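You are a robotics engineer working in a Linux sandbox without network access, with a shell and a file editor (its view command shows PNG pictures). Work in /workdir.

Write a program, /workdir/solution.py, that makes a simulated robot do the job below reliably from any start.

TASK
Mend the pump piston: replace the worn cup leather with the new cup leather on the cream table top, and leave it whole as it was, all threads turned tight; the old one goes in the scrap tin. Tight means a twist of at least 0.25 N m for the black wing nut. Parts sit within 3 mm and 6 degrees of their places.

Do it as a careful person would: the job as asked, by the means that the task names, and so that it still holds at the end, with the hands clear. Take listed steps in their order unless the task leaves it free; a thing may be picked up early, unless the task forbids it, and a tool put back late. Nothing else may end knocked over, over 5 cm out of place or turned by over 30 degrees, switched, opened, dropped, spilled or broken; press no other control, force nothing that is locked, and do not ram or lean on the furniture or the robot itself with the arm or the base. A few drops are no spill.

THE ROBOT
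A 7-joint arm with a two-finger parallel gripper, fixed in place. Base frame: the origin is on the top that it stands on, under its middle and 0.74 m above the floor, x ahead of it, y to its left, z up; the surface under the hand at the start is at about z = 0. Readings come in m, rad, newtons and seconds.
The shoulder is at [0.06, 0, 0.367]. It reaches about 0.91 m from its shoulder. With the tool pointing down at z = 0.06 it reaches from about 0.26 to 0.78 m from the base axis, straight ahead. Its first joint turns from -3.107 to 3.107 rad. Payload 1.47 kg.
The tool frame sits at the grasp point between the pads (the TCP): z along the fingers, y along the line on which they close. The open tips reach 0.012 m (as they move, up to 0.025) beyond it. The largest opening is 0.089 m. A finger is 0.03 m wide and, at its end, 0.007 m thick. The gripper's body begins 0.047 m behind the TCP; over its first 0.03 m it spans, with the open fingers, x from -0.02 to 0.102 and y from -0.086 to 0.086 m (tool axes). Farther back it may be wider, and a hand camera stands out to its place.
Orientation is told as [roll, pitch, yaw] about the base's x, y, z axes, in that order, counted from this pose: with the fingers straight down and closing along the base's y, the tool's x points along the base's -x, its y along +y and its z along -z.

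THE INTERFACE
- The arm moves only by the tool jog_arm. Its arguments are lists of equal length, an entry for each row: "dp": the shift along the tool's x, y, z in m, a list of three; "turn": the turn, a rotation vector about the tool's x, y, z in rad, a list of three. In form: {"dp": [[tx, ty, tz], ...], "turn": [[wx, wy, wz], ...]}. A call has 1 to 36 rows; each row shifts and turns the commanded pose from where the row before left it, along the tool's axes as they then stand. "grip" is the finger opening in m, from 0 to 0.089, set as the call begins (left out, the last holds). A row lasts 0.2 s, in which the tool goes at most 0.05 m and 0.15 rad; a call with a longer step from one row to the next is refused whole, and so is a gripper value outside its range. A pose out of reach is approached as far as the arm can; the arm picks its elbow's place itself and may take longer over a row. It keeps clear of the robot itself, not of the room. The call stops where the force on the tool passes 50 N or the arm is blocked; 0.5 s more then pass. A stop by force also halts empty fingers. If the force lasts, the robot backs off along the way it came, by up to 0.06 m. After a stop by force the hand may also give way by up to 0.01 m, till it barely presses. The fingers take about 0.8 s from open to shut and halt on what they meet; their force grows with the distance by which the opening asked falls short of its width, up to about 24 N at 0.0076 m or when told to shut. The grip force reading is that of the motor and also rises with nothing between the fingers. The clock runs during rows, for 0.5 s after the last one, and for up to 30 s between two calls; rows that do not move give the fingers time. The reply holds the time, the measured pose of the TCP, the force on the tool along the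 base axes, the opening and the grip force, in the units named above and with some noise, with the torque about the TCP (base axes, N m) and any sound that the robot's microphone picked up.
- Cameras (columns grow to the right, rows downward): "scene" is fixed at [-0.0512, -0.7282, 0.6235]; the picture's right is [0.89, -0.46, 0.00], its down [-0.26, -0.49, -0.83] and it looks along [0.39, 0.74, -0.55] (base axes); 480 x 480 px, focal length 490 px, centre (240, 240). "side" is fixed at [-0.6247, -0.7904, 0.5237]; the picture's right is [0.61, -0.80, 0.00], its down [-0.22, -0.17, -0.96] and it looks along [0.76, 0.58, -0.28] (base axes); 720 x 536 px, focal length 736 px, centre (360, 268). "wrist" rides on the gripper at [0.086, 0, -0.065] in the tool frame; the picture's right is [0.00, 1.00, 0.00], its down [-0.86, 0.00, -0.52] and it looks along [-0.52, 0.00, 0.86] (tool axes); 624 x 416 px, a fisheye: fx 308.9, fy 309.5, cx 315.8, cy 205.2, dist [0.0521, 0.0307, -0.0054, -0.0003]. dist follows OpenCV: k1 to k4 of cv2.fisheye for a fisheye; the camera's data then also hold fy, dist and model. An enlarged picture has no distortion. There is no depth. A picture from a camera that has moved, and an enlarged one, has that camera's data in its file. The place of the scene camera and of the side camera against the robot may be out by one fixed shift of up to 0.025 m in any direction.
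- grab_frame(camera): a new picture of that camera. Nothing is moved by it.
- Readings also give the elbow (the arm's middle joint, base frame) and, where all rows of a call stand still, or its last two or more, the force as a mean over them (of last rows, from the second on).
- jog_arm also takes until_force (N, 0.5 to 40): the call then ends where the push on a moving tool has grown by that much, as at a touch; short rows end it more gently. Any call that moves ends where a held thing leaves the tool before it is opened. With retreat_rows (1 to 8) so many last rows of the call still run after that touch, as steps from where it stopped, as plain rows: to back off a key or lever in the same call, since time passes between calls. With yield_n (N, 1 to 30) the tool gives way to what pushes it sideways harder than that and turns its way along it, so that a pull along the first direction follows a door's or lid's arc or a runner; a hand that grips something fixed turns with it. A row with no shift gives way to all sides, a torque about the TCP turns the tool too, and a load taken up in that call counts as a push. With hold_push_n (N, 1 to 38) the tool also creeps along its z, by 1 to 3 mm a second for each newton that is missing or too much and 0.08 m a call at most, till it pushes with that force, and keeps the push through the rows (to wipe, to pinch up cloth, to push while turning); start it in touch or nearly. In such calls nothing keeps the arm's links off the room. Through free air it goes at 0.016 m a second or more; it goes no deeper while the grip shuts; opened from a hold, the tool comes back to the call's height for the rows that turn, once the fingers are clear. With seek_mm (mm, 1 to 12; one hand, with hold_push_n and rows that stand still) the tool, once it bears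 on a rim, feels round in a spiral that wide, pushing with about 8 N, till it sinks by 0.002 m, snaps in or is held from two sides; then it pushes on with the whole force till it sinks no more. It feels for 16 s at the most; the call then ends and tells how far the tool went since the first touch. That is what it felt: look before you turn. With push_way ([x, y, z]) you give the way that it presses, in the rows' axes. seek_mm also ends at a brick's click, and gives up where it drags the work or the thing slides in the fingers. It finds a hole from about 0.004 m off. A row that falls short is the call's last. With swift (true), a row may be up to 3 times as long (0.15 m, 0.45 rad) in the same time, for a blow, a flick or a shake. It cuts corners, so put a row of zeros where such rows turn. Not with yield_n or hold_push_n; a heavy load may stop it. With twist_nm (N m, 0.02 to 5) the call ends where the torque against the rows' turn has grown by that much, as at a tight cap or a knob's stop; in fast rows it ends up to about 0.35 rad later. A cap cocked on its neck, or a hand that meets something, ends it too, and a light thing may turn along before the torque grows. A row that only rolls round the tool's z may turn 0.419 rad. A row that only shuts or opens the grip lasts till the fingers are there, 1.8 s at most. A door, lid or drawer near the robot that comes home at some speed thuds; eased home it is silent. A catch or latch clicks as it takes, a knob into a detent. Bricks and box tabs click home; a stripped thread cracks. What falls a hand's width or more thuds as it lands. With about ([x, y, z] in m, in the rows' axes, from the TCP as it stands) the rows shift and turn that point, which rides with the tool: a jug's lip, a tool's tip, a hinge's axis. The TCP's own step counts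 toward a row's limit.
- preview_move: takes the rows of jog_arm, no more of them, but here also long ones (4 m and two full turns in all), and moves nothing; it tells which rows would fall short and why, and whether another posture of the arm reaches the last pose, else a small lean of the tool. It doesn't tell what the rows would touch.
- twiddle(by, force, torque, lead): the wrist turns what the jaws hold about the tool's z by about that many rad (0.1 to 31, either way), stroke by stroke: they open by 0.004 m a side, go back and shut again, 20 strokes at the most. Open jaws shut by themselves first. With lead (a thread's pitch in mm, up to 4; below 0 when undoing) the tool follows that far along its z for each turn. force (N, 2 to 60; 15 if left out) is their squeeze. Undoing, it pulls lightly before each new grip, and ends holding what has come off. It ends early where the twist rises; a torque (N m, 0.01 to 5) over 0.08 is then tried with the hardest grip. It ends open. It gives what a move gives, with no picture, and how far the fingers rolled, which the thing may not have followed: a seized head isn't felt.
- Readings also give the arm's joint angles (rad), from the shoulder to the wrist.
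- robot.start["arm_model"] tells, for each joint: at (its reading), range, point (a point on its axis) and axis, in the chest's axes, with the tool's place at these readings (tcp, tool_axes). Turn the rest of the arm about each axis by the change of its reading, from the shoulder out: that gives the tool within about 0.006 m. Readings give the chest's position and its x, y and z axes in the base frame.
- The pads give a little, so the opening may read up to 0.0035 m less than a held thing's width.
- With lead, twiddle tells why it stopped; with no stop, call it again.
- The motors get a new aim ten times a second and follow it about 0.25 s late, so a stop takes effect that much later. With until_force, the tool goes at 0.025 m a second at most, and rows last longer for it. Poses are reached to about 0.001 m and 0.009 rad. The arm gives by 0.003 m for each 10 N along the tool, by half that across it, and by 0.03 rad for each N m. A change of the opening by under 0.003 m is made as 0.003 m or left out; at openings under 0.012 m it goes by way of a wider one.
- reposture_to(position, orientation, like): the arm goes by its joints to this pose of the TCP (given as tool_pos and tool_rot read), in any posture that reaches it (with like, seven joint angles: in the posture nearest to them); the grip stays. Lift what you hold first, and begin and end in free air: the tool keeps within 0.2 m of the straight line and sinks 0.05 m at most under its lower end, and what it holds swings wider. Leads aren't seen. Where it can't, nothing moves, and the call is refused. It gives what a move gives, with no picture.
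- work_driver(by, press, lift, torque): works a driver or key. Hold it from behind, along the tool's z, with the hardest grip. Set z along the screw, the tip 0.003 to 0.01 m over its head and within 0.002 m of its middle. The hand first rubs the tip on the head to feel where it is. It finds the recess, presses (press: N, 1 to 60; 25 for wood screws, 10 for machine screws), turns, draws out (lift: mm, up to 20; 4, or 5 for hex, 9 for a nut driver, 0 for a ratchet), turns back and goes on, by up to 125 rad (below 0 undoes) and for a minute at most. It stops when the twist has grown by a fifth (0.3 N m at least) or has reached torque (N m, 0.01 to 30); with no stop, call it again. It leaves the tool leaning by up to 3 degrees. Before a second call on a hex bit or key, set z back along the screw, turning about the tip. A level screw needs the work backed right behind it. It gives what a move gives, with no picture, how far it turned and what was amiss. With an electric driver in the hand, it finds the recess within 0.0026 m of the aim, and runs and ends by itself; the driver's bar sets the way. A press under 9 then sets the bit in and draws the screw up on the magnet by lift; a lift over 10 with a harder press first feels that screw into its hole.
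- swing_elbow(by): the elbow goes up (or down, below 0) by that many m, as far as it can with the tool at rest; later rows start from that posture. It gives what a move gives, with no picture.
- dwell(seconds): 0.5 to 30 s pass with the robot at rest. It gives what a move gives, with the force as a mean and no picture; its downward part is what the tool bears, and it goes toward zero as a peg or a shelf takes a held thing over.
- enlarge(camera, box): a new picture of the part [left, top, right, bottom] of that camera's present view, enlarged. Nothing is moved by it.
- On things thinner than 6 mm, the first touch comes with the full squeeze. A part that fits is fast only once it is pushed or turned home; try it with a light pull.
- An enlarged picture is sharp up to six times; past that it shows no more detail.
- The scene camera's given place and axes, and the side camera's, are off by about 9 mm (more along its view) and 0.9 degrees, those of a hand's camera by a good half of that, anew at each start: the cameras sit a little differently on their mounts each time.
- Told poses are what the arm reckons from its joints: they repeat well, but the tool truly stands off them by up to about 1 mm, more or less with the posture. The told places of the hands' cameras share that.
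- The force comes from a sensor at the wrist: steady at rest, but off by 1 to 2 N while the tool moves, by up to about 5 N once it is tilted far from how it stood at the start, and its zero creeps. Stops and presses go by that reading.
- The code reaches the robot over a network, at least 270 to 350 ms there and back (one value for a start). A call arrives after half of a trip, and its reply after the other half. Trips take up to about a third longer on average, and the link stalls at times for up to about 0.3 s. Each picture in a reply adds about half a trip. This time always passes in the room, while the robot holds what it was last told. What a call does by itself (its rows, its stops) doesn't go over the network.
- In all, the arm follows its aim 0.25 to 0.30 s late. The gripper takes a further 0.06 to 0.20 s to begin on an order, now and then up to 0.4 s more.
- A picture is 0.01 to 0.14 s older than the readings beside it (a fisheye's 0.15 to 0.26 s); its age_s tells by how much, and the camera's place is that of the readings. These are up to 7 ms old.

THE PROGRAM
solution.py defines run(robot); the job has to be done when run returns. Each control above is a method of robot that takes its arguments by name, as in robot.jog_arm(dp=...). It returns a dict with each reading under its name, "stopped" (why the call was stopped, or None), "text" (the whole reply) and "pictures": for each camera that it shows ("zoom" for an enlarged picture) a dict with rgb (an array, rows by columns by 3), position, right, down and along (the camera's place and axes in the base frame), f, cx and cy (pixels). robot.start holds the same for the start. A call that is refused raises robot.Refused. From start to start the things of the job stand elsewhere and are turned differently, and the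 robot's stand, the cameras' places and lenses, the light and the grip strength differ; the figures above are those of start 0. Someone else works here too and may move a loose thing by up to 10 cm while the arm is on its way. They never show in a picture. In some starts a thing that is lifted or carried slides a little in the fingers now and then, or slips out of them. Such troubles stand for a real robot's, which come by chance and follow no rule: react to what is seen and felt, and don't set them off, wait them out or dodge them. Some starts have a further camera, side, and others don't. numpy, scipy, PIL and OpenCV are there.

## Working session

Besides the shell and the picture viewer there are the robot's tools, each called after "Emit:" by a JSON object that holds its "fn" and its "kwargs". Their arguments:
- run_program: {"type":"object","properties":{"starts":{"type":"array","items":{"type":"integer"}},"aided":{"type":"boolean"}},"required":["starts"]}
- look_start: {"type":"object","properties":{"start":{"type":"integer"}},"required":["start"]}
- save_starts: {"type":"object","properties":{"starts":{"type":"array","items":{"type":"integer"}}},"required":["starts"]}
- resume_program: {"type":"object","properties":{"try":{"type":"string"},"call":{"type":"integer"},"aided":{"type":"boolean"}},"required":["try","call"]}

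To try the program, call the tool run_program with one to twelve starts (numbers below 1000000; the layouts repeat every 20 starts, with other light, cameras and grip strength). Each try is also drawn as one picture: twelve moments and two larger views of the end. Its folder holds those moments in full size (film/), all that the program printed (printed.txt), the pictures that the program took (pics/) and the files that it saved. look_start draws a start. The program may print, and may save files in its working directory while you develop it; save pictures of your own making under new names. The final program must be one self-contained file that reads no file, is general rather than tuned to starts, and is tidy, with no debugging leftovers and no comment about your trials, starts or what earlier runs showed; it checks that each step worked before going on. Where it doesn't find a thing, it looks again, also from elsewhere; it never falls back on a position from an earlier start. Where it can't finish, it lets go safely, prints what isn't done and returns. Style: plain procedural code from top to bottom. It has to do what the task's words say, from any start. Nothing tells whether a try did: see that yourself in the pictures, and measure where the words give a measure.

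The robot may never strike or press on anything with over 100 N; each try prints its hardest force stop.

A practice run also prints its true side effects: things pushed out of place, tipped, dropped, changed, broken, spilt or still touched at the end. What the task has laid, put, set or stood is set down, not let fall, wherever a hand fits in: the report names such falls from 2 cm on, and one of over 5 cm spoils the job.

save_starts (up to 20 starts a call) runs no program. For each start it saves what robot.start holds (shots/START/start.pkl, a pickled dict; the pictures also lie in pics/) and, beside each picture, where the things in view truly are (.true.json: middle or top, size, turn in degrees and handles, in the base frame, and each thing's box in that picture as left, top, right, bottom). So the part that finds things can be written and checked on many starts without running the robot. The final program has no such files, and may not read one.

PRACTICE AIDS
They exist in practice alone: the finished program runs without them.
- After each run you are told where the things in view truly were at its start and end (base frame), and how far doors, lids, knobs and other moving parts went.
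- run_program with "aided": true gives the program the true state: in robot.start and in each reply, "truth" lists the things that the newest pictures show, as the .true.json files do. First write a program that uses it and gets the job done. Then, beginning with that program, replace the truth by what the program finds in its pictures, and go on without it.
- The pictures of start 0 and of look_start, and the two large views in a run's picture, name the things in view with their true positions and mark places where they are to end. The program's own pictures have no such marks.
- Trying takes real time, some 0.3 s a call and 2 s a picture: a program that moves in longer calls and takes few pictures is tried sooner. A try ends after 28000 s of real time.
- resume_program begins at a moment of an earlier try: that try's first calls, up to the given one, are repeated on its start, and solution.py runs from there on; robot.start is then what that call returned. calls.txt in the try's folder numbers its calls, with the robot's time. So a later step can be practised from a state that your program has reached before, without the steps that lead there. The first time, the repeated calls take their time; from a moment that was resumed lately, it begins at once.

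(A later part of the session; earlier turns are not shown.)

```bash
cd /workdir && cat dev/build.sh && sed -n 1,380p dev/main.py
```

```text
#!/bin/bash
cd /workdir
{ cat dev/main.py; echo; echo "_TRACED = '''bring locate look_at look_on_rod grip_stance pick_up check_grip take_hold set_down park put_in_tin slide_onto_rod unscrew screw_on start_thread tighten nut_lifts measure_piston sightings candidates free_spot stop_safely flip turn_over'''.split()"; cat dev/logger.py; } > solution.py
python3 -m py_compile solution.py && wc -l dev/main.py
"""Mend the pump piston: take it apart, swap the worn cup leather for the new one and screw it together again.

All things are found with the wrist camera: roughly by colour, then exactly by fitting their outlines.
A hand pose is a TCP position, a heading (where the camera side points) and a lean (fingers toward that side).
"""
from types import SimpleNamespace

import cv2
import numpy as np
from scipy.optimize import least_squares, minimize
from scipy.spatial.transform import Rotation

UP = np.array([0.0, 0.0, 1.0])
FLAT = np.array([1.0, 1.0, 0.0])
DOWNWARD = np.diag([-1.0, 1.0, -1.0])
SHOULDER = np.array([0.06, 0.0, 0.0])
REST = [0.0] * 6

CARRY = 0.18            # TCP height at which a held part clears the rod
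HIGH = 0.32             # TCP height that clears everything on the table
ROD_TOP = 0.112
THREAD_START = 0.108    # height of the nut's foot where its thread takes
HALF_PITCH = 0.000875
HUB_FLAT = np.pi / 8    # the hub has flats at this angle to the wings
TIGHT = 0.7             # N m
TIN_FLOOR = 0.004
WIDE = 0.072            # finger opening that clears every part
LEANS = (-0.45, -0.3, -0.15, 0.0, 0.15, 0.3, 0.45)
LEAN_RANGE = (-0.45, 1.0)   # the hand clears the table between these
SURVEYS = [(0.42, (-1.35, -0.72, -0.09, 0.54, 1.17)), (0.52, (-1.9, -1.05, -0.4, 0.25, 0.9, 1.7))]

st = SimpleNamespace()


class Unfinished(Exception):
    """A step could not be done."""


# ---------------------------------------------------------------- the things

def turned(*rings):
    """Corner points of a round convex solid with the given (radius, height) rings."""
    a = np.linspace(0, 2 * np.pi, 48, endpoint=False)
    return np.vstack([np.c_[r * np.cos(a), r * np.sin(a), np.full_like(a, z)] for r, z in rings])


def slab(x, y, corner, z):
    """Corner points of a level rectangle with round corners."""
    a = np.linspace(0, 2 * np.pi, 24, endpoint=False) + np.pi / 24
    return np.c_[np.sign(np.cos(a)) * (x - corner) + corner * np.cos(a),
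                 np.sign(np.sin(a)) * (y - corner) + corner * np.sin(a), np.full_like(a, z)]


def solid_thing(name, height, radius, from_above, from_below=(), pattern=()):
    """A thing's shape is a list of convex solids, the nearer ones first: one list for each end it is seen from.
    Its place is its foot, under its middle; it lies turned by yaw from a resting pose."""
    views = [[solid - height / 2 * UP for solid in solids] for solids in (from_above, from_below or from_above)]
    return SimpleNamespace(name=name, height=height, radius=radius, views=views, pattern=pattern,
                           place=None, yaw=0.0, rest=np.eye(3))


def part(name, shape, colour, width, held, tips, seat, rests):
    """A loose part: its width free and in the grip, the finger tips' height over its foot, its seat on the rod,
    and the (tilt, roll) poses in which it can lie. A pattern is a list of rings: colour, height, inner and outer
    radius, share of the ring in that colour."""
    height = max(solid[:, 2].max() for solid in shape[0])
    pattern = [(colour, 0.8 * height, 0.0, max(width / 2, 0.014), 0.6), ('ground', 0, 0.038, 0.046, 1)]
    item = solid_thing(name, height, 0.028, *shape, pattern)
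    vars(item).update(width=width, held=held, tips=tips, seat=seat, rests=rests, fallen=False)
    return item


def disc_shape(height, groove=None):
    """A chamfered disc with a bore, and perhaps a groove between two heights."""
    def face(z):
        return [turned((0.0066, z)), turned((0.0215, z))]

    if groove is None:
        body = [turned((0.0215, 0), (0.0235, 0.002), (0.0235, height - 0.002), (0.0215, height))]
        return face(height) + body, face(0) + body
    low, high = turned((0.0235, groove[0])), turned((0.0235, groove[1]))
    lower = turned((0.0215, 0), (0.0235, 0.002), (0.0235, groove[0]))
    upper = turned((0.0235, groove[1]), (0.0235, height - 0.002), (0.0215, height))
    return face(height) + [upper, low, lower], face(0) + [lower, high, upper]


def make_things():
    wing = np.array([(x, y, z) for y in (-0.003, 0.003)
                     for x, z in [(0.011, 0.002), (0.027, 0.0063), (0.028, 0.0165), (0.023, 0.019), (0.011, 0.012)]])
    wings, hub = [wing, wing * [-1, 1, 1]], turned((0.0115, 0.012), (0.0115, 0))
    nut = [turned((0.0063, 0.012)), *wings, hub], [turned((0.0063, 0)), hub, *wings]
    wall = turned((0.028, 0.015), (0.028, 0.002), (0.0255, 0))
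    cup = [turned((0.0065, 0.004)), turned((0.0255, 0.015)), wall], [turned((0.0065, 0)), turned((0.0255, 0)), wall]
    side, over = (np.pi / 2, 0), (np.pi, 0)
    st.nut = part('wing nut', nut, 'black', 0.022, 0.0212, 0.0028, 0.098,
                  [(np.pi / 2, 0.3), (np.pi / 2, -0.3), (2.45, 0), over])
    st.keeper = part('iron keeper', disc_shape(0.024), 'grey', 0.046, 0.0458, 0.0135, 0.074, [side])
    st.upper = part('upper leather', cup, 'tan', 0.056, 0.051, 0.006, 0.070, [side, over])
    st.spacer = part('brass spacer', disc_shape(0.026, (0.009, 0.015)), 'brass', 0.046, 0.0458, 0.0135, 0.044,
                     [side, over])
    st.worn = part('worn leather', cup, 'dark', 0.056, 0.051, 0.007, 0.040, [side, over])
    st.new = part('new leather', cup, 'tan', 0.056, 0.051, 0.007, 0.040, [side, over])
    st.parts = [st.nut, st.keeper, st.upper, st.spacer, st.worn, st.new]
    st.tin = solid_thing('scrap tin', 0.035, 0.08, [slab(0.062, 0.052, 0.009, 0.035), slab(0.065, 0.055, 0.012, 0.035)],
                         pattern=[('red', 0.02, 0, 0.064, 0.95), ('table', 0, 0.095, 0.105, 1)])
    stack = [turned((0.005, 0.112), (0.006, 0.111)), *[solid + st.nut.seat * UP for solid in (*wings, hub)],
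             turned((0.0215, 0.098)), turned((0.0235, 0.096)), turned((0.028, 0.085), (0.028, 0.0725)),
             turned((0.028, 0.055), (0.028, 0.0425)), turned((0.026, 0.04), (0.026, 0.018))]
    st.piston = solid_thing('piston', 0.18, 0.028, stack,
                            pattern=[('green', 0.016, 0.028, 0.04, 0.5), ('tan', 0.08, 0.02, 0.03, 0.4),
                                     ('grey', 0.1, 0, 0.02, 0.8), ('table', 0, 0.08, 0.09, 0.9)])


def half_height(thing, axes):
    """How far a thing's middle is above its lowest point when it lies along these axes."""
    return -min((solid @ axes[2]).min() for solid in thing.views[0])


def tilt(item):
    return np.arccos(np.clip(item.rest[2, 2], -1, 1))


# ---------------------------------------------------------------- geometry and motion

def wrap(angle, period=2 * np.pi):
    return (angle + period / 2) % period - period / 2


def rotation(vector):
    return Rotation.from_rotvec(vector).as_matrix()


def apart(a, b):
    """Level distance."""
    return np.linalg.norm((a - b)[..., :2], axis=-1)


def azimuth(point):
    return np.arctan2(point[..., 1] - SHOULDER[1], point[..., 0] - SHOULDER[0])


def around(angle, radius, z):
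    return SHOULDER + [radius * np.cos(angle), radius * np.sin(angle), z]


def at_height(point, z):
    return point * FLAT + z * UP


def hand_axes(heading, lean=0.0):
    return rotation((heading + np.pi) * UP) @ DOWNWARD @ rotation([0, lean, 0])


def tips_beyond(opening):
    """How far the finger tips reach past the TCP; they swing on an arc."""
    return np.sqrt(0.055 ** 2 - (opening / 2 - 0.009) ** 2) - 0.03


def note(reply):
    """Keep the readings of a reply; tell whether the call ran to its end."""
    st.reply = reply
    st.pos = np.array(reply['tool_pos'])
    st.axes = Rotation.from_euler('xyz', reply['tool_rot']).as_matrix() @ DOWNWARD
    st.opening = reply['gripper_width']
    roughly = azimuth(st.pos) - reply['joint angles'][6]
    st.heading = roughly + wrap(np.arctan2(st.axes[0, 1], -st.axes[1, 1]) - roughly)
    st.lean = np.arctan2(st.axes[2, 0], -st.axes[2, 2])
    return not reply.get('stopped')


def jog(rows, **options):
    """Run rows of [shift, turn] in the tool's axes."""
    rows = np.array(rows, float)
    for first in range(0, len(rows), 36):
        some = rows[first:first + 36]
        if not note(st.robot.jog_arm(dp=some[:, :3].tolist(), turn=some[:, 3:].tolist(), **options)):
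            return False
    return True


def set_grip(opening):
    jog([REST] * 2, grip=opening)


def line_to(goal, shares):
    """Points of the straight way to a goal, bent outward where it would pass close to the base."""
    points = st.pos + np.outer(shares, goal - st.pos)
    least = np.interp(shares, [0, 1], [min(apart(p, SHOULDER), 0.27) for p in (st.pos, goal)])
    stretch = np.maximum(least / apart(points, SHOULDER), 1)
    return points + (points - SHOULDER) * FLAT * (stretch - 1)[:, None]


def lift_elbow():
    """Bring the elbow back up if it has wandered to one side."""
    side = azimuth(st.pos)
    if abs((st.reply['elbow'] - SHOULDER) @ [-np.sin(side), np.cos(side), 0]) > 0.12:
        note(st.robot.swing_elbow(by=0.3))


def rows_to(goal, heading, lean, step):
    swings = st.heading - azimuth(st.pos), heading - azimuth(goal)

    def poses(count):
        shares = np.linspace(0, 1, count + 1)
        points = line_to(goal, shares)
        return points, azimuth(points) + np.interp(shares, [0, 1], swings), np.interp(shares, [0, 1], [st.lean, lean])

    points, headings, leans = poses(100)
    count = 100 * max(np.linalg.norm(np.diff(points, axis=0), axis=1).max() / step,
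                      np.hypot(np.diff(headings), np.diff(leans)).max() / 0.13)
    rows, pos, axes = [], st.pos, st.axes
    for point, *angles in list(zip(*poses(int(count) + 1)))[1:]:
        rows.append([*(point - pos) @ axes, *Rotation.from_matrix(axes.T @ hand_axes(*angles)).as_rotvec()])
        pos, axes = point, hand_axes(*angles)
    return rows + [REST]


def move(goal, heading=None, lean=None, step=0.04, **options):
    """Go to a hand pose, in shorter steps if the arm falls behind; tell whether nothing stopped the move."""
    heading = st.heading if heading is None else heading
    lean = st.lean if lean is None else lean
    for share in (1, 0.5, 0.25):
        if not jog(rows_to(goal, heading, lean, share * step), **options):
            return False
        if np.linalg.norm(st.pos - goal) < 0.012:
            break
        lift_elbow()
    return True


def settle(goal, heading, lean):
    """Take out what a longer move has left over."""
    for _ in range(2):
        if np.linalg.norm(st.pos - goal) < 0.0007:
            return
        move(goal, heading, lean)


def feel_to(goal, heading=None, lean=None):
    """Go slowly toward a goal; tell whether something was touched."""
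    return not move(goal, heading, lean, step=0.005, until_force=4)


def rise(z=CARRY):
    if st.pos[2] < z - 0.005:
        move(at_height(st.pos, z))


def travel(goal, heading, lean=0.0, **options):
    """Go to a pose at carrying height or above, over whatever is tall; tell whether the hand got there."""
    rise()
    lift_elbow()
    way = line_to(goal, np.linspace(0, 1, 30))
    between = way[(apart(way, st.pos) > 0.05) & (apart(way, goal) > 0.05) & (apart(way, st.rod) > 0.15)]
    if len(between) and free_space(between - 0.04 * UP).min() < 0.005 and min(st.pos[2], goal[2]) < HIGH - 0.01:
        rise(HIGH)
        move(at_height(goal, max(goal[2], HIGH)), heading, lean)
    move(goal, heading, lean, **options)
    lift_elbow()
    return np.linalg.norm(st.pos - goal) < 0.012


def take_working_posture():
    """Bring the elbow up, so that the wrist can roll far both ways wherever the hand is."""
    side = azimuth(st.pos)
    move(around(side, 0.42, 0.42), side + np.clip(st.heading - side, -1.5, 1.5), 0.0, grip=0.089)
    for radius, swing in [(0.42, st.heading - side), (0.42, 0.0), (0.35, 0.0), (0.5, 0.0)]:
        try:
            note(st.robot.reposture_to(position=around(side, radius, 0.42).tolist(),
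                                       orientation=[0, 0, wrap(side + swing + np.pi)],
                                       like=[side, -0.2, 0, 2.0, 0, 1.3, -swing]))
            return
        except st.robot.Refused:
            continue


# ---------------------------------------------------------------- pictures

def camera(pic, mount):
    """True place and axes of the wrist camera, given how it sits on its mount (shift and turn)."""
    axes = np.array([pic['right'], pic['down'], pic['along']]).T
    return pic['position'] + axes @ mount[:3], axes @ rotation(mount[3:])


def project(pic, points):
    eye, axes = camera(pic, st.mount)
    x, y, z = np.moveaxis((points - eye) @ axes, -1, 0)
    if 'dist' in pic:
        side = np.hypot(x, y) + 1e-9
        angle = np.minimum(np.arctan2(side, z), 1.5)
        scale = angle * np.polyval([*pic['dist'][::-1], 1], angle ** 2) / side
    else:
        scale = 1 / np.maximum(z, 1e-3)
    return np.stack([pic['cx'] + pic['f'] * x * scale, pic['cy'] + pic.get('fy', pic['f']) * y * scale], -1)


def sample(image, pic, points):
    """What an image of a picture's size holds where the points show; zero outside it."""
    pixels = project(pic, points).astype(np.float32)
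    values = cv2.remap(image, pixels.reshape(-1, pixels.shape[-2], 2), None, cv2.INTER_LINEAR)
    return values.reshape(pixels.shape[:-1] + image.shape[2:])


def picture():
    return st.robot.grab_frame(camera='wrist')['pictures']['wrist']


def close_up(point, radius):
    """An enlarged picture of the surroundings of a point."""
    lens = st.robot.start['pictures']['wrist']
    shift, axes = st.axes @ st.camera_shift, st.axes @ st.camera_axes
    now = dict(lens, position=st.pos + shift, right=axes[:, 0], down=axes[:, 1], along=axes[:, 2])
    pixels = project(now, point + radius * np.vstack([axes.T[:2], -axes.T[:2]]))
    size = np.array(lens['rgb'].shape[1::-1])
    box = np.r_[np.clip(pixels.min(0), 0, size - 40), np.clip(pixels.max(0), 40, size)]
    return st.robot.enlarge(camera='wrist', box=[int(v) for v in box])['pictures']['zoom']


def tints(pic):
    """Redness, yellowness and lightness of each pixel, on a log scale."""
    log = np.log(cv2.GaussianBlur(pic['rgb'].astype(np.float32), (0, 0), 1.0) + 3)
    return np.dstack([log[..., 0] - log[..., 1], log[..., 1] - log[..., 2], log.mean(2)])


def learn_table_colour(pics):
    near = np.array([around(a, r, 0) for a in np.arange(-1.5, 1.3, 0.04) for r in np.arange(0.2, 0.52, 0.01)])
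    red, yellow, light = np.vstack([sample(tints(pic), pic, near) for pic in pics]).T
    cream = (abs(red - 0.08) < 0.22) & (yellow > 0.1) & (yellow < 0.6) & (light > 3.3)
    if cream.sum() < 100:
        raise Unfinished('the table top was not found')
    st.table = np.median(red[cream]), np.median(yellow[cream])


def colours(pic):
    """Masks of the colours that matter, judged against the table's colour."""
    red, yellow, light = np.moveaxis(tints(pic), -1, 0)
    red, yellow = (red - st.table[0]) / st.table[1], yellow / st.table[1] - 1
    cream = (abs(red) < 0.45) & (yellow > -0.33) & (yellow < 0.5)
    light = light - (np.median(light[cream]) if cream.any() else 0)
    table = cream & (light > -1.1)
    scarlet = (red > 1.2) & (yellow < 0.4)
    masks = dict(table=table, thing=~table, red=scarlet, ground=table | scarlet,
                 solid=~table & (red < 0.45) & ((yellow < 0.5) | (red < 0)),
                 tan=(red > 0.6) & (yellow > 0.5 * red) & (yellow < 1.7 * red),
                 brass=(yellow > 0.9) & (yellow > 1.7 * red) & (red > -0.1),
                 green=(red < -0.3) & (yellow > -0.8) & (light < -0.2),
                 grey=(yellow < -0.5) & (abs(red) < 0.7),
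                 black=(yellow < -0.5) & (abs(red) < 0.7) & (light < -0.3),
                 dark=(light < -0.9) & (red < 1.1) & (yellow < 0.4))
    return {name: cv2.medianBlur(mask.astype(np.float32), 3) for name, mask in masks.items()}


def candidates(pics, pattern, centre, span, cell=0.004):
    """Places on the table around a centre that look like a colour pattern, the best first."""
    steps = np.arange(-span, span, cell)
    grid = centre * FLAT + np.dstack(np.meshgrid(steps, steps, [0.0]))
    scores = []
    for pic in pics:
        masks, score = colours(pic), 1.0
        for colour, z, inner, outer, share in pattern:
            size = int(outer / cell)
            radii = np.hypot(*np.mgrid[-size:size + 1, -size:size + 1]) * cell
            ring = ((radii >= inner) & (radii <= outer)).astype(np.float32)
            shown = cv2.filter2D(sample(masks[colour], pic, grid + z * UP), -1, ring / ring.sum())
            score = score * (np.minimum(shown / share, 1) + 0.1 * shown) / 1.1
        scores.append(score)
    score = np.max(scores, 0) + 0.3 * np.sum(scores, 0)
    score[(apart(grid, SHOULDER) > 0.85) | (apart(grid, SHOULDER) < 0.16) | (abs(azimuth(grid)) > 2.3)] = 0
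    found = []
    while len(found) < 8 and score.max() > 0.35:
        found.append(grid.reshape(-1, 3)[score.argmax()])
        score[apart(grid, found[-1]) < 0.02 + 1.2 * pattern[0][3]] = 0
    return found


def outline(pic, solids):
    """Points on the visible outlines of convex solids, and the doubled direction of their normals in the picture."""
    points, normals, hulls = [], [], []
    for solid in solids:
        pixels = project(pic, solid).astype(np.float32)
```

```bash
cd /workdir && sed -n 380,760p dev/main.py
```

```text
        pixels = project(pic, solid).astype(np.float32)
        a = cv2.convexHull(pixels, returnPoints=False)[:, 0]
        b = np.roll(a, -1)
        run_up = np.r_[0, np.cumsum(np.linalg.norm(solid[b] - solid[a], axis=1))]
        marks = np.arange(0, run_up[-1], 0.0015)
        k = np.searchsorted(run_up, marks, 'right') - 1
        spots = solid[a[k]] + (solid[b[k]] - solid[a[k]]) * ((marks - run_up[k]) / np.diff(run_up)[k])[:, None]
        seen = np.array([all(cv2.pointPolygonTest(hull, tuple(pixel), True) < -1.5 for hull in hulls)
                         for pixel in project(pic, spots)])
        twice = 2 * np.arctan2(*(pixels[b[k]] - pixels[a[k]]).T[::-1])
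        points.append(spots[seen])
        normals.append(-np.c_[np.cos(twice), np.sin(twice)][seen])
        hulls.append(pixels[a])
    return np.vstack(points), np.vstack(normals)


def edges(pic):
    """The doubled direction of each pixel's gradient; its length is near 1 on a clear edge of any contrast."""
    log = cv2.GaussianBlur(np.log(pic['rgb'].astype(np.float32) + 12), (0, 0), 1.3)
    dy, dx = np.gradient(log, axis=(0, 1))
    power = (dx * dx + dy * dy).sum(2) + 0.035 ** 2
    return np.dstack([(dx * dx - dy * dy).sum(2) / power, 2 * (dx * dy).sum(2) / power])


def fit(pic, thing, axes, guess, spans, pivot=UP, angles=(0.0,)):
    """Fit a thing's outline to a picture: its middle shifted from the guess by up to the span vectors, its axes
    turned about the pivot by about one of the angles. Gives the middle, the angle and the share of the outline
    that lies on edges."""
    if 'edges' not in pic:
        pic['edges'] = edges(pic)
    sharp = pic['edges']
    soft = cv2.GaussianBlur(sharp, (0, 0), 0.0007 * pic['f'] / np.linalg.norm(guess - pic['position']))

    def placed(place, angle):
        lying = rotation(angle * pivot) @ axes
        solids = thing.views[int((pic['position'] - place) @ lying[:, 2] < 0)]
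        return outline(pic, [solid @ lying.T + place for solid in solids])

    def agreement(field, points, normals):
        return (sample(field, pic, points) * normals).sum(-1).mean(-1)

    spans = np.array(spans)
    lengths = np.linalg.norm(spans, axis=1)
    shares = [np.linspace(-1, 1, 2 * int(np.ceil(length / 0.002)) + 1) for length in lengths]
    shifts = np.stack(np.meshgrid(*shares), -1).reshape(-1, len(spans)) @ spans
    trials = []
    for angle in angles:
        points, normals = placed(guess, angle)
        scores = agreement(soft, points[::3] + shifts[:, None], normals[::3])
        trials.append((scores.max(), angle, guess + shifts[scores.argmax()]))
    _, angle, place = max(trials, key=lambda trial: trial[0])

    freedom = np.c_[0.001 * spans / lengths[:, None], np.zeros(len(spans))]
    if len(angles) > 1:
        freedom = np.vstack([freedom, [0, 0, 0, 0.04]])
    simplex = np.vstack([np.zeros(len(freedom)), 0.7 * np.eye(len(freedom))])
    for field in (soft, sharp):
        points, normals = placed(place, angle)

        def misfit(x):
            change = x @ freedom
            return -agreement(field, (points - place) @ rotation(change[3] * pivot).T + place + change[:3], normals)

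        best = minimize(misfit, simplex[0], method='Nelder-Mead',
                        options=dict(initial_simplex=simplex, xatol=0.03, fatol=0.001))
        place, angle = place + best.x @ freedom[:, :3], angle + best.x @ freedom[:, 3]
    return place, angle, -best.fun


def box(level, depth=0.0):
    """Span vectors for a fit."""
    return [span for span in np.diag([level, level, depth]) if span.any()]


# ---------------------------------------------------------------- room for the hand

def survey(radius, azimuths):
    """Pictures from high above all parts of the table."""
    rise(HIGH)
    lift_elbow()
    pics = []
    for side in sorted(azimuths, reverse=bool(azimuth(st.pos) > 0)):
        move(around(side, radius, 0.42), side, 0.55, grip=0.089)
        pics.append(picture())
    return pics


def map_room(pics):
    """Keep, for each survey picture, how far each pixel is from anything solid and from anything but bare table."""
    masks = [colours(pic) for pic in pics]
    hand = cv2.dilate(np.min([mask['thing'] * (1 - mask['red']) for mask in masks], 0), np.ones((9, 9))) > 0

    def distance(mask):
        blocked = cv2.morphologyEx((mask > 0) * np.uint8(1) * ~hand, cv2.MORPH_OPEN, np.ones((3, 3)))
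        return cv2.distanceTransform(1 - blocked, cv2.DIST_L2, 5)

    st.room = [(pic, np.dstack([~hand, distance(mask['solid']), distance(mask['thing'])]).astype(np.float32))
               for pic, mask in zip(pics, masks)]


def seen_clear(points, layer, unseen):
    """The widest clear cone round each point that any survey picture shows."""
    widest, views = 0.0, 0
    for pic, layers in st.room:
        values = sample(layers, pic, points)
        shown = values[..., 0] > 0.99
        cone = values[..., layer] / pic['f'] * np.linalg.norm(points - pic['position'], axis=-1)
        widest, views = np.maximum(widest, cone * shown), views + shown
    return np.where(views < 2, np.maximum(widest, unseen), widest)


def free_space(points):
    return seen_clear(points, 1, 0.08)


def gap_from(side, over):
    """Distance from a solid, given how far points are beside it and over it."""
    return np.hypot(np.maximum(side, 0), np.maximum(over, 0)) + np.minimum(np.maximum(side, over), 0)


def gap_to(points, place, radius, height):
    """Distance from points to an upright cylinder."""
    return gap_from(apart(points, place) - radius, points[..., 2] - place[2] - height)


def outside_tin(points):
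    """Level distance from the tin's wall; below zero inside it."""
    return (abs((points - st.tin.place) @ rotation(st.tin.yaw * UP))[..., :2] - [0.062, 0.052]).max(-1)


def hand_spheres(opening):
    """The hand as spheres: x, y, z in the tool's axes and radius."""
    half, tips = opening / 2, tips_beyond(opening)
    finger = [(0.01, half + 0.004, tips - 0.005, 0.005), (-0.01, half + 0.004, tips - 0.005, 0.005),
              (0.008, half + 0.008, tips - 0.03, 0.009), (-0.008, half + 0.008, tips - 0.03, 0.009),
              (0, half + 0.024, -0.045, 0.018), (0, 0.05, -0.075, 0.026), (0.08, 0.02, -0.07, 0.024)]
    return np.array([*finger, *(np.array(finger) * [1, -1, 1, 1]), (0.04, 0, -0.075, 0.028),
                     (0, 0, -0.12, 0.045), (0, 0, -0.2, 0.055)])


def stance(tcp, opening, item, headings=None, wish=lambda heading, lean: abs(lean), leans=LEANS):
    """The heading and lean that reach a TCP position at an item with room round the hand and go least against a
    wish; and how poor even that choice is."""
    side = azimuth(tcp)
    swings = np.arange(-2.4, 2.41, 0.15) if headings is None else wrap(np.array(headings) - side)
    choices = np.array([(side + swing, lean) for swing in swings for lean in leans])
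    axes = np.array([hand_axes(*choice) for choice in choices])
    spheres = hand_spheres(opening)
    centres = tcp + spheres[:, :3] @ axes.transpose(0, 2, 1)
    gaps = [free_space(centres), gap_to(centres, SHOULDER, 0.12, 0.1), gap_to(centres, SHOULDER, 0.08, 0.5),
            gap_to(centres, st.rod, 0.012, ROD_TOP), gap_to(centres, st.rod, 0.036, 0.04),
            gap_from(abs(outside_tin(centres)) - 0.003, centres[..., 2] - st.tin.height)]
    gaps += [gap_to(centres, other.place, other.radius, other.height)
             for other in st.parts if other is not item and other is not st.hand]
    cramp = (np.maximum(1 - (np.min(gaps, 0) - spheres[:, 3]) / 0.025, 0) ** 2).sum(1)
    wrists = tcp - 0.247 * axes[:, :, 2]
    stretch = np.hypot(apart(wrists, SHOULDER) - 0.076, wrists[:, 2] - 0.367)
    strain = np.maximum(stretch - 0.632, 0) + 0.3 * np.maximum(0.225 - apart(wrists, SHOULDER), 0)
    swing = abs(choices[:, 0] - side)
    cost = cramp + 2000 * strain + 8 * wish(*choices.T) + 0.1 * swing + 100 * (swing > np.where(choices[:, 1] > 0.5, 1.6, 2.6))
    return *choices[cost.argmin()], cost.min()


def landing(spot):
    """The stance for setting the held part down on a spot, as upright as the hand allows."""
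    level = np.clip(level_lean(), *LEAN_RANGE)
    leans = np.unique(np.clip(level + np.array(LEANS), *LEAN_RANGE))
    return stance(spot + 0.03 * UP, WIDE, None, wish=lambda heading, lean: 4 * abs(lean - level), leans=leans)


def free_spot():
    """A spot of bare table near the piston where the hand can set its part down and take it up again."""
    spots = np.array([around(a, r, 0) for a in np.arange(-1.7, 1.5, 0.05) for r in np.arange(0.29, 0.6, 0.02)])
    taken = [(thing.place, thing.radius + 0.01) for thing in (st.tin, *st.parts) if thing is not st.hand]
    taken += [(st.rod, 0.06)] + [(spot, 0.05) for spot in st.bad_spots]
    room = np.min([seen_clear(spots, 2, 0.0)] + [apart(spots, place) - radius for place, radius in taken], 0)
    worth = np.minimum(room, 0.13 if tilt(st.hand) > 1 else 0.09) - 0.1 * apart(spots, st.rod)
    return min(spots[np.argsort(-worth)[:16]], key=lambda spot: round(landing(spot)[2]))


# ---------------------------------------------------------------- finding things

def calibrate(views):
    """The rod's place and the camera's seat on its mount that explain where the piston showed in each view."""
    def misfit(x):
        errors = [x[2:5] / 0.005, x[5:] / 0.007]
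        for pic, shown in views:
            eye, axes = camera(pic, x[2:])
            error, ray = (np.r_[x[:2], st.piston.height / 2] - eye) @ axes - shown, shown / np.linalg.norm(shown)
            errors.append((error - 0.75 * ray * (error @ ray)) / 0.0002)
        return np.concatenate(errors)

    best = least_squares(misfit, np.r_[st.rod[:2], st.mount], x_scale=0.001, loss='soft_l1').x
    st.rod, st.mount = np.r_[best[:2], 0], best[2:]


def measure_piston(guess):
    """Look at what may be the piston from above and from all round; tell whether it is the piston."""
    st.rod, st.mount, views = guess, np.zeros(6), []
    for swing, z in [(-2.1, HIGH), (-2.1, 0.155), (-0.7, 0.155), (0.7, 0.155), (2.1, 0.155), (0.0, 0.22)]:
        heading = azimuth(st.rod) + swing
        back = 0.04 if z > 0.2 else 0
        move(at_height(st.rod, z) - back * hand_axes(heading)[:, 0], heading, 0.0)
        pic = close_up(st.rod + 0.065 * UP, 0.085)
        spans = box(0.014, 0.012) if views else box(0.024, 0.006)
        angles = st.nut.yaw + np.array([-0.05, 0.05]) if views else np.arange(0, np.pi, 0.2)
        middle, yaw, score = fit(pic, st.piston, np.eye(3), st.rod + st.piston.height / 2 * UP, spans, UP, angles)
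        if score > 0.5:
            eye, axes = camera(pic, st.mount)
            views.append((pic, (middle - eye) @ axes))
            st.nut.yaw = yaw
            calibrate(views)
        elif not views:
            return False
    return len(views) >= 4


def find_everything():
    pics = []
    for radius, azimuths in SURVEYS:
        pics += survey(radius, azimuths)
        learn_table_colour(pics)
        map_room(pics)
        if st.worn.place is None and any(map(measure_piston, candidates(pics, st.piston.pattern, SHOULDER, 0.86)[:3])):
            for item in (st.nut, st.keeper, st.upper, st.spacer, st.worn):
                item.place = st.rod + item.seat * UP
        if st.worn.place is not None:
            for thing in (st.tin, st.new):
                thing.place = next(iter(sightings(thing, pics, SHOULDER, 0.86)), None)
        missing = [thing.name for thing in (st.tin, *st.parts) if thing.place is None]
        if not missing:
            return locate(st.tin)
    raise Unfinished('not found: ' + ', '.join(missing))


def sightings(thing, pics, centre, span):
    """Where pictures show something like a thing, apart from the other parts and the fixed things."""
    spots = candidates(pics, thing.pattern, centre, span)
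    if thing is st.tin or not spots:
        return spots
    others = [st.rod] + [other.place for other in st.parts if other is not thing and other.place is not None]
    return [spot for spot, room in zip(spots, free_space(np.array(spots) + 0.01 * UP))
            if all(apart(spot, other) > 0.025 for other in others) and (room > 0.003 or over_tin(spot))]


def on_rod(item):
    return apart(item.place, st.rod) < 0.005


def over_tin(spot):
    return st.tin.place is not None and outside_tin(spot) < -0.005


def fit_lying(pic, thing, spot, rests):
    """The best fit of a thing that lies near a spot in one of the (tilt, roll) poses: score, place, yaw, pose."""
    floor = at_height(spot, TIN_FLOOR if thing is not st.tin and over_tin(spot) else 0)
    fits = []
    for angles in rests:
        rest = Rotation.from_euler('XZ', angles).as_matrix()
        level = abs(rest[2, 2]) > 0.999
        yaws = np.arange(0, np.pi if level else 2 * np.pi, 0.11)
        yaws = yaws[:1] if level and thing is not st.nut and thing is not st.tin else yaws
        lift = (thing.height / 2 if level else half_height(thing, rest)) * UP
        middle, yaw, score = fit(pic, thing, rest, floor + lift, box(0.016), UP, yaws)
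        fits.append((score, middle - lift, yaw, rest))
    return max(fits, key=lambda one: one[0])


def look_at(thing, spot):
    """Look closely for a thing near a spot and note how it lies; tell whether it is there."""
    if apart(spot, st.rod) < 0.005:
        return look_on_rod(thing)
    heading, lean, _ = stance(spot + 0.05 * UP, WIDE, thing)
    if apart(st.pos, spot) < 0.02 and abs(st.lean - lean) < 0.1:
        heading, lean = st.heading, st.lean
    ray = hand_axes(heading, lean)[:, 2]
    travel(spot * FLAT + ray / ray[2] * (CARRY + 0.04 * (thing is st.tin)), heading, lean)
    pic = close_up(at_height(spot, 0.015), thing.radius + 0.03)
    best = fit_lying(pic, thing, spot, [(0, 0)])
    if thing is not st.tin and (thing.fallen or best[0] < 0.45):
        best = max(best, fit_lying(pic, thing, spot, thing.rests), key=lambda one: one[0])
    if thing is not st.tin and thing.fallen and best[0] < 0.5:
        best = fit_lying(pic, thing, spot, [(angle, 0) for angle in np.arange(0.15, 3.1, 0.15)])
    if best[0] < 0.45:
        return False
    thing.place, thing.yaw, thing.rest = best[1:]
    return True


def look_on_rod(item):
    """Look for a part on the rod and note its height; tell whether it is there."""
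    travel(at_height(st.rod, CARRY), st.heading if apart(st.pos, st.rod) < 0.02 else azimuth(st.rod) - np.pi / 2)
    guess = st.rod + (item.seat + ROD_TOP + item.height) / 2 * UP
    middle, yaw, score = fit(close_up(guess, 0.058), item, np.eye(3), guess, box(0.001, (ROD_TOP - item.seat) / 2),
                             UP, np.arange(0, np.pi, 0.1) if item is st.nut else (0.0,))
    if score < 0.45 or middle[2] - item.height / 2 < item.seat - 0.004:
        return False
    item.place, item.yaw, item.rest = at_height(st.rod, middle[2] - item.height / 2), yaw, np.eye(3)
    return True


def locate(thing):
    """Find a thing anew: where it last was, then round about there, then on the rod and on the whole table."""
    last, tried = thing.place, []

    def among(spots):
        for spot in sorted(spots[:4], key=lambda spot: apart(spot, last)):
            if sum(apart(spot, other) < 0.012 for other in tried) < 2:
                tried.append(spot)
                if look_at(thing, spot):
                    return True
        return False

    if look_at(thing, last):
        return
    side = azimuth(last)
    travel(around(side, np.clip(apart(last, SHOULDER), 0.35, 0.6), HIGH), side, 0.3)
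    if among(sightings(thing, [picture()], last, 0.25)) or thing is not st.tin and look_on_rod(thing):
        return
    for radius, azimuths in SURVEYS:
        if among(sightings(thing, survey(radius, azimuths), SHOULDER, 0.86)):
            return
    raise Unfinished(f'the {thing.name} was not found')


# ---------------------------------------------------------------- taking and setting down

def holding():
    """Tell whether the part is still between the fingers; if not, note where it left them."""
    item = st.hand
    if item is not None and st.opening < st.grip_width - 0.008:
        item.place, item.fallen, st.hand = at_height(st.pos, 0), True, None
        set_grip(WIDE)
    return st.hand is not None


def span(item):
    """The width at which a part is gripped, free and squeezed: a tumbled nut is taken by its wing tips."""
    return (0.056, 0.054) if item is st.nut and tilt(item) > 0.1 else (item.width, item.held)


def take_hold(item):
    """Note how a part sits in the fingers that have shut on it; tell whether they did."""
    if abs(st.opening - span(item)[1]) > 0.004:
        return False
    axes = rotation(item.yaw * UP) @ item.rest
    st.hand, st.grip_width, item.fallen = item, st.opening, tilt(item) > 0.1
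    st.grip_middle = (item.place + half_height(item, axes) * UP - st.pos) @ st.axes
    st.grip_axes = st.axes.T @ axes
    return True


def let_go(item):
    st.hand = None
    set_grip(span(item)[0] + 0.016)
    rise()


def tips_depth(opening, lean):
    """How far the fingers' lowest corner is under the TCP."""
    return tips_beyond(opening) * np.cos(lean) + 0.015 * abs(np.sin(lean))


def grip_pose(item, heading, lean):
    """The TCP position at which the pads' ends take a part."""
    axes, width = hand_axes(heading, lean), span(item)[1]
    if tilt(item) < 0.1:
        pads = item.place + (item.tips + 0.004 + 0.008 * abs(np.sin(lean))) * UP
        return pads - (tips_beyond(width) - 0.004) * axes[:, 2]
    # A tumbled part is taken near the pads' corner that is lowest when the part is lowest.
    lift = half_height(item, item.rest)
    tcp = item.place + lift * UP - axes @ [0.006 if lift < 0.016 else -0.006, 0, tips_beyond(width) - 0.008]
    return at_height(tcp, max(tcp[2], item.place[2] + 0.0015 + tips_depth(width, lean)))


def grip_stance(item, opening, shun):
    """How to take a part from the table: if it has tumbled, so that leaning the hand will right it."""
    headings = item.yaw - HUB_FLAT + np.array([0, np.pi]) if item is st.nut else None
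    if tilt(item) > 0.1 and (item is st.nut or tilt(item) < 3.1):
        headings = item.yaw + np.array([-0.5, 0.5]) * np.pi
```

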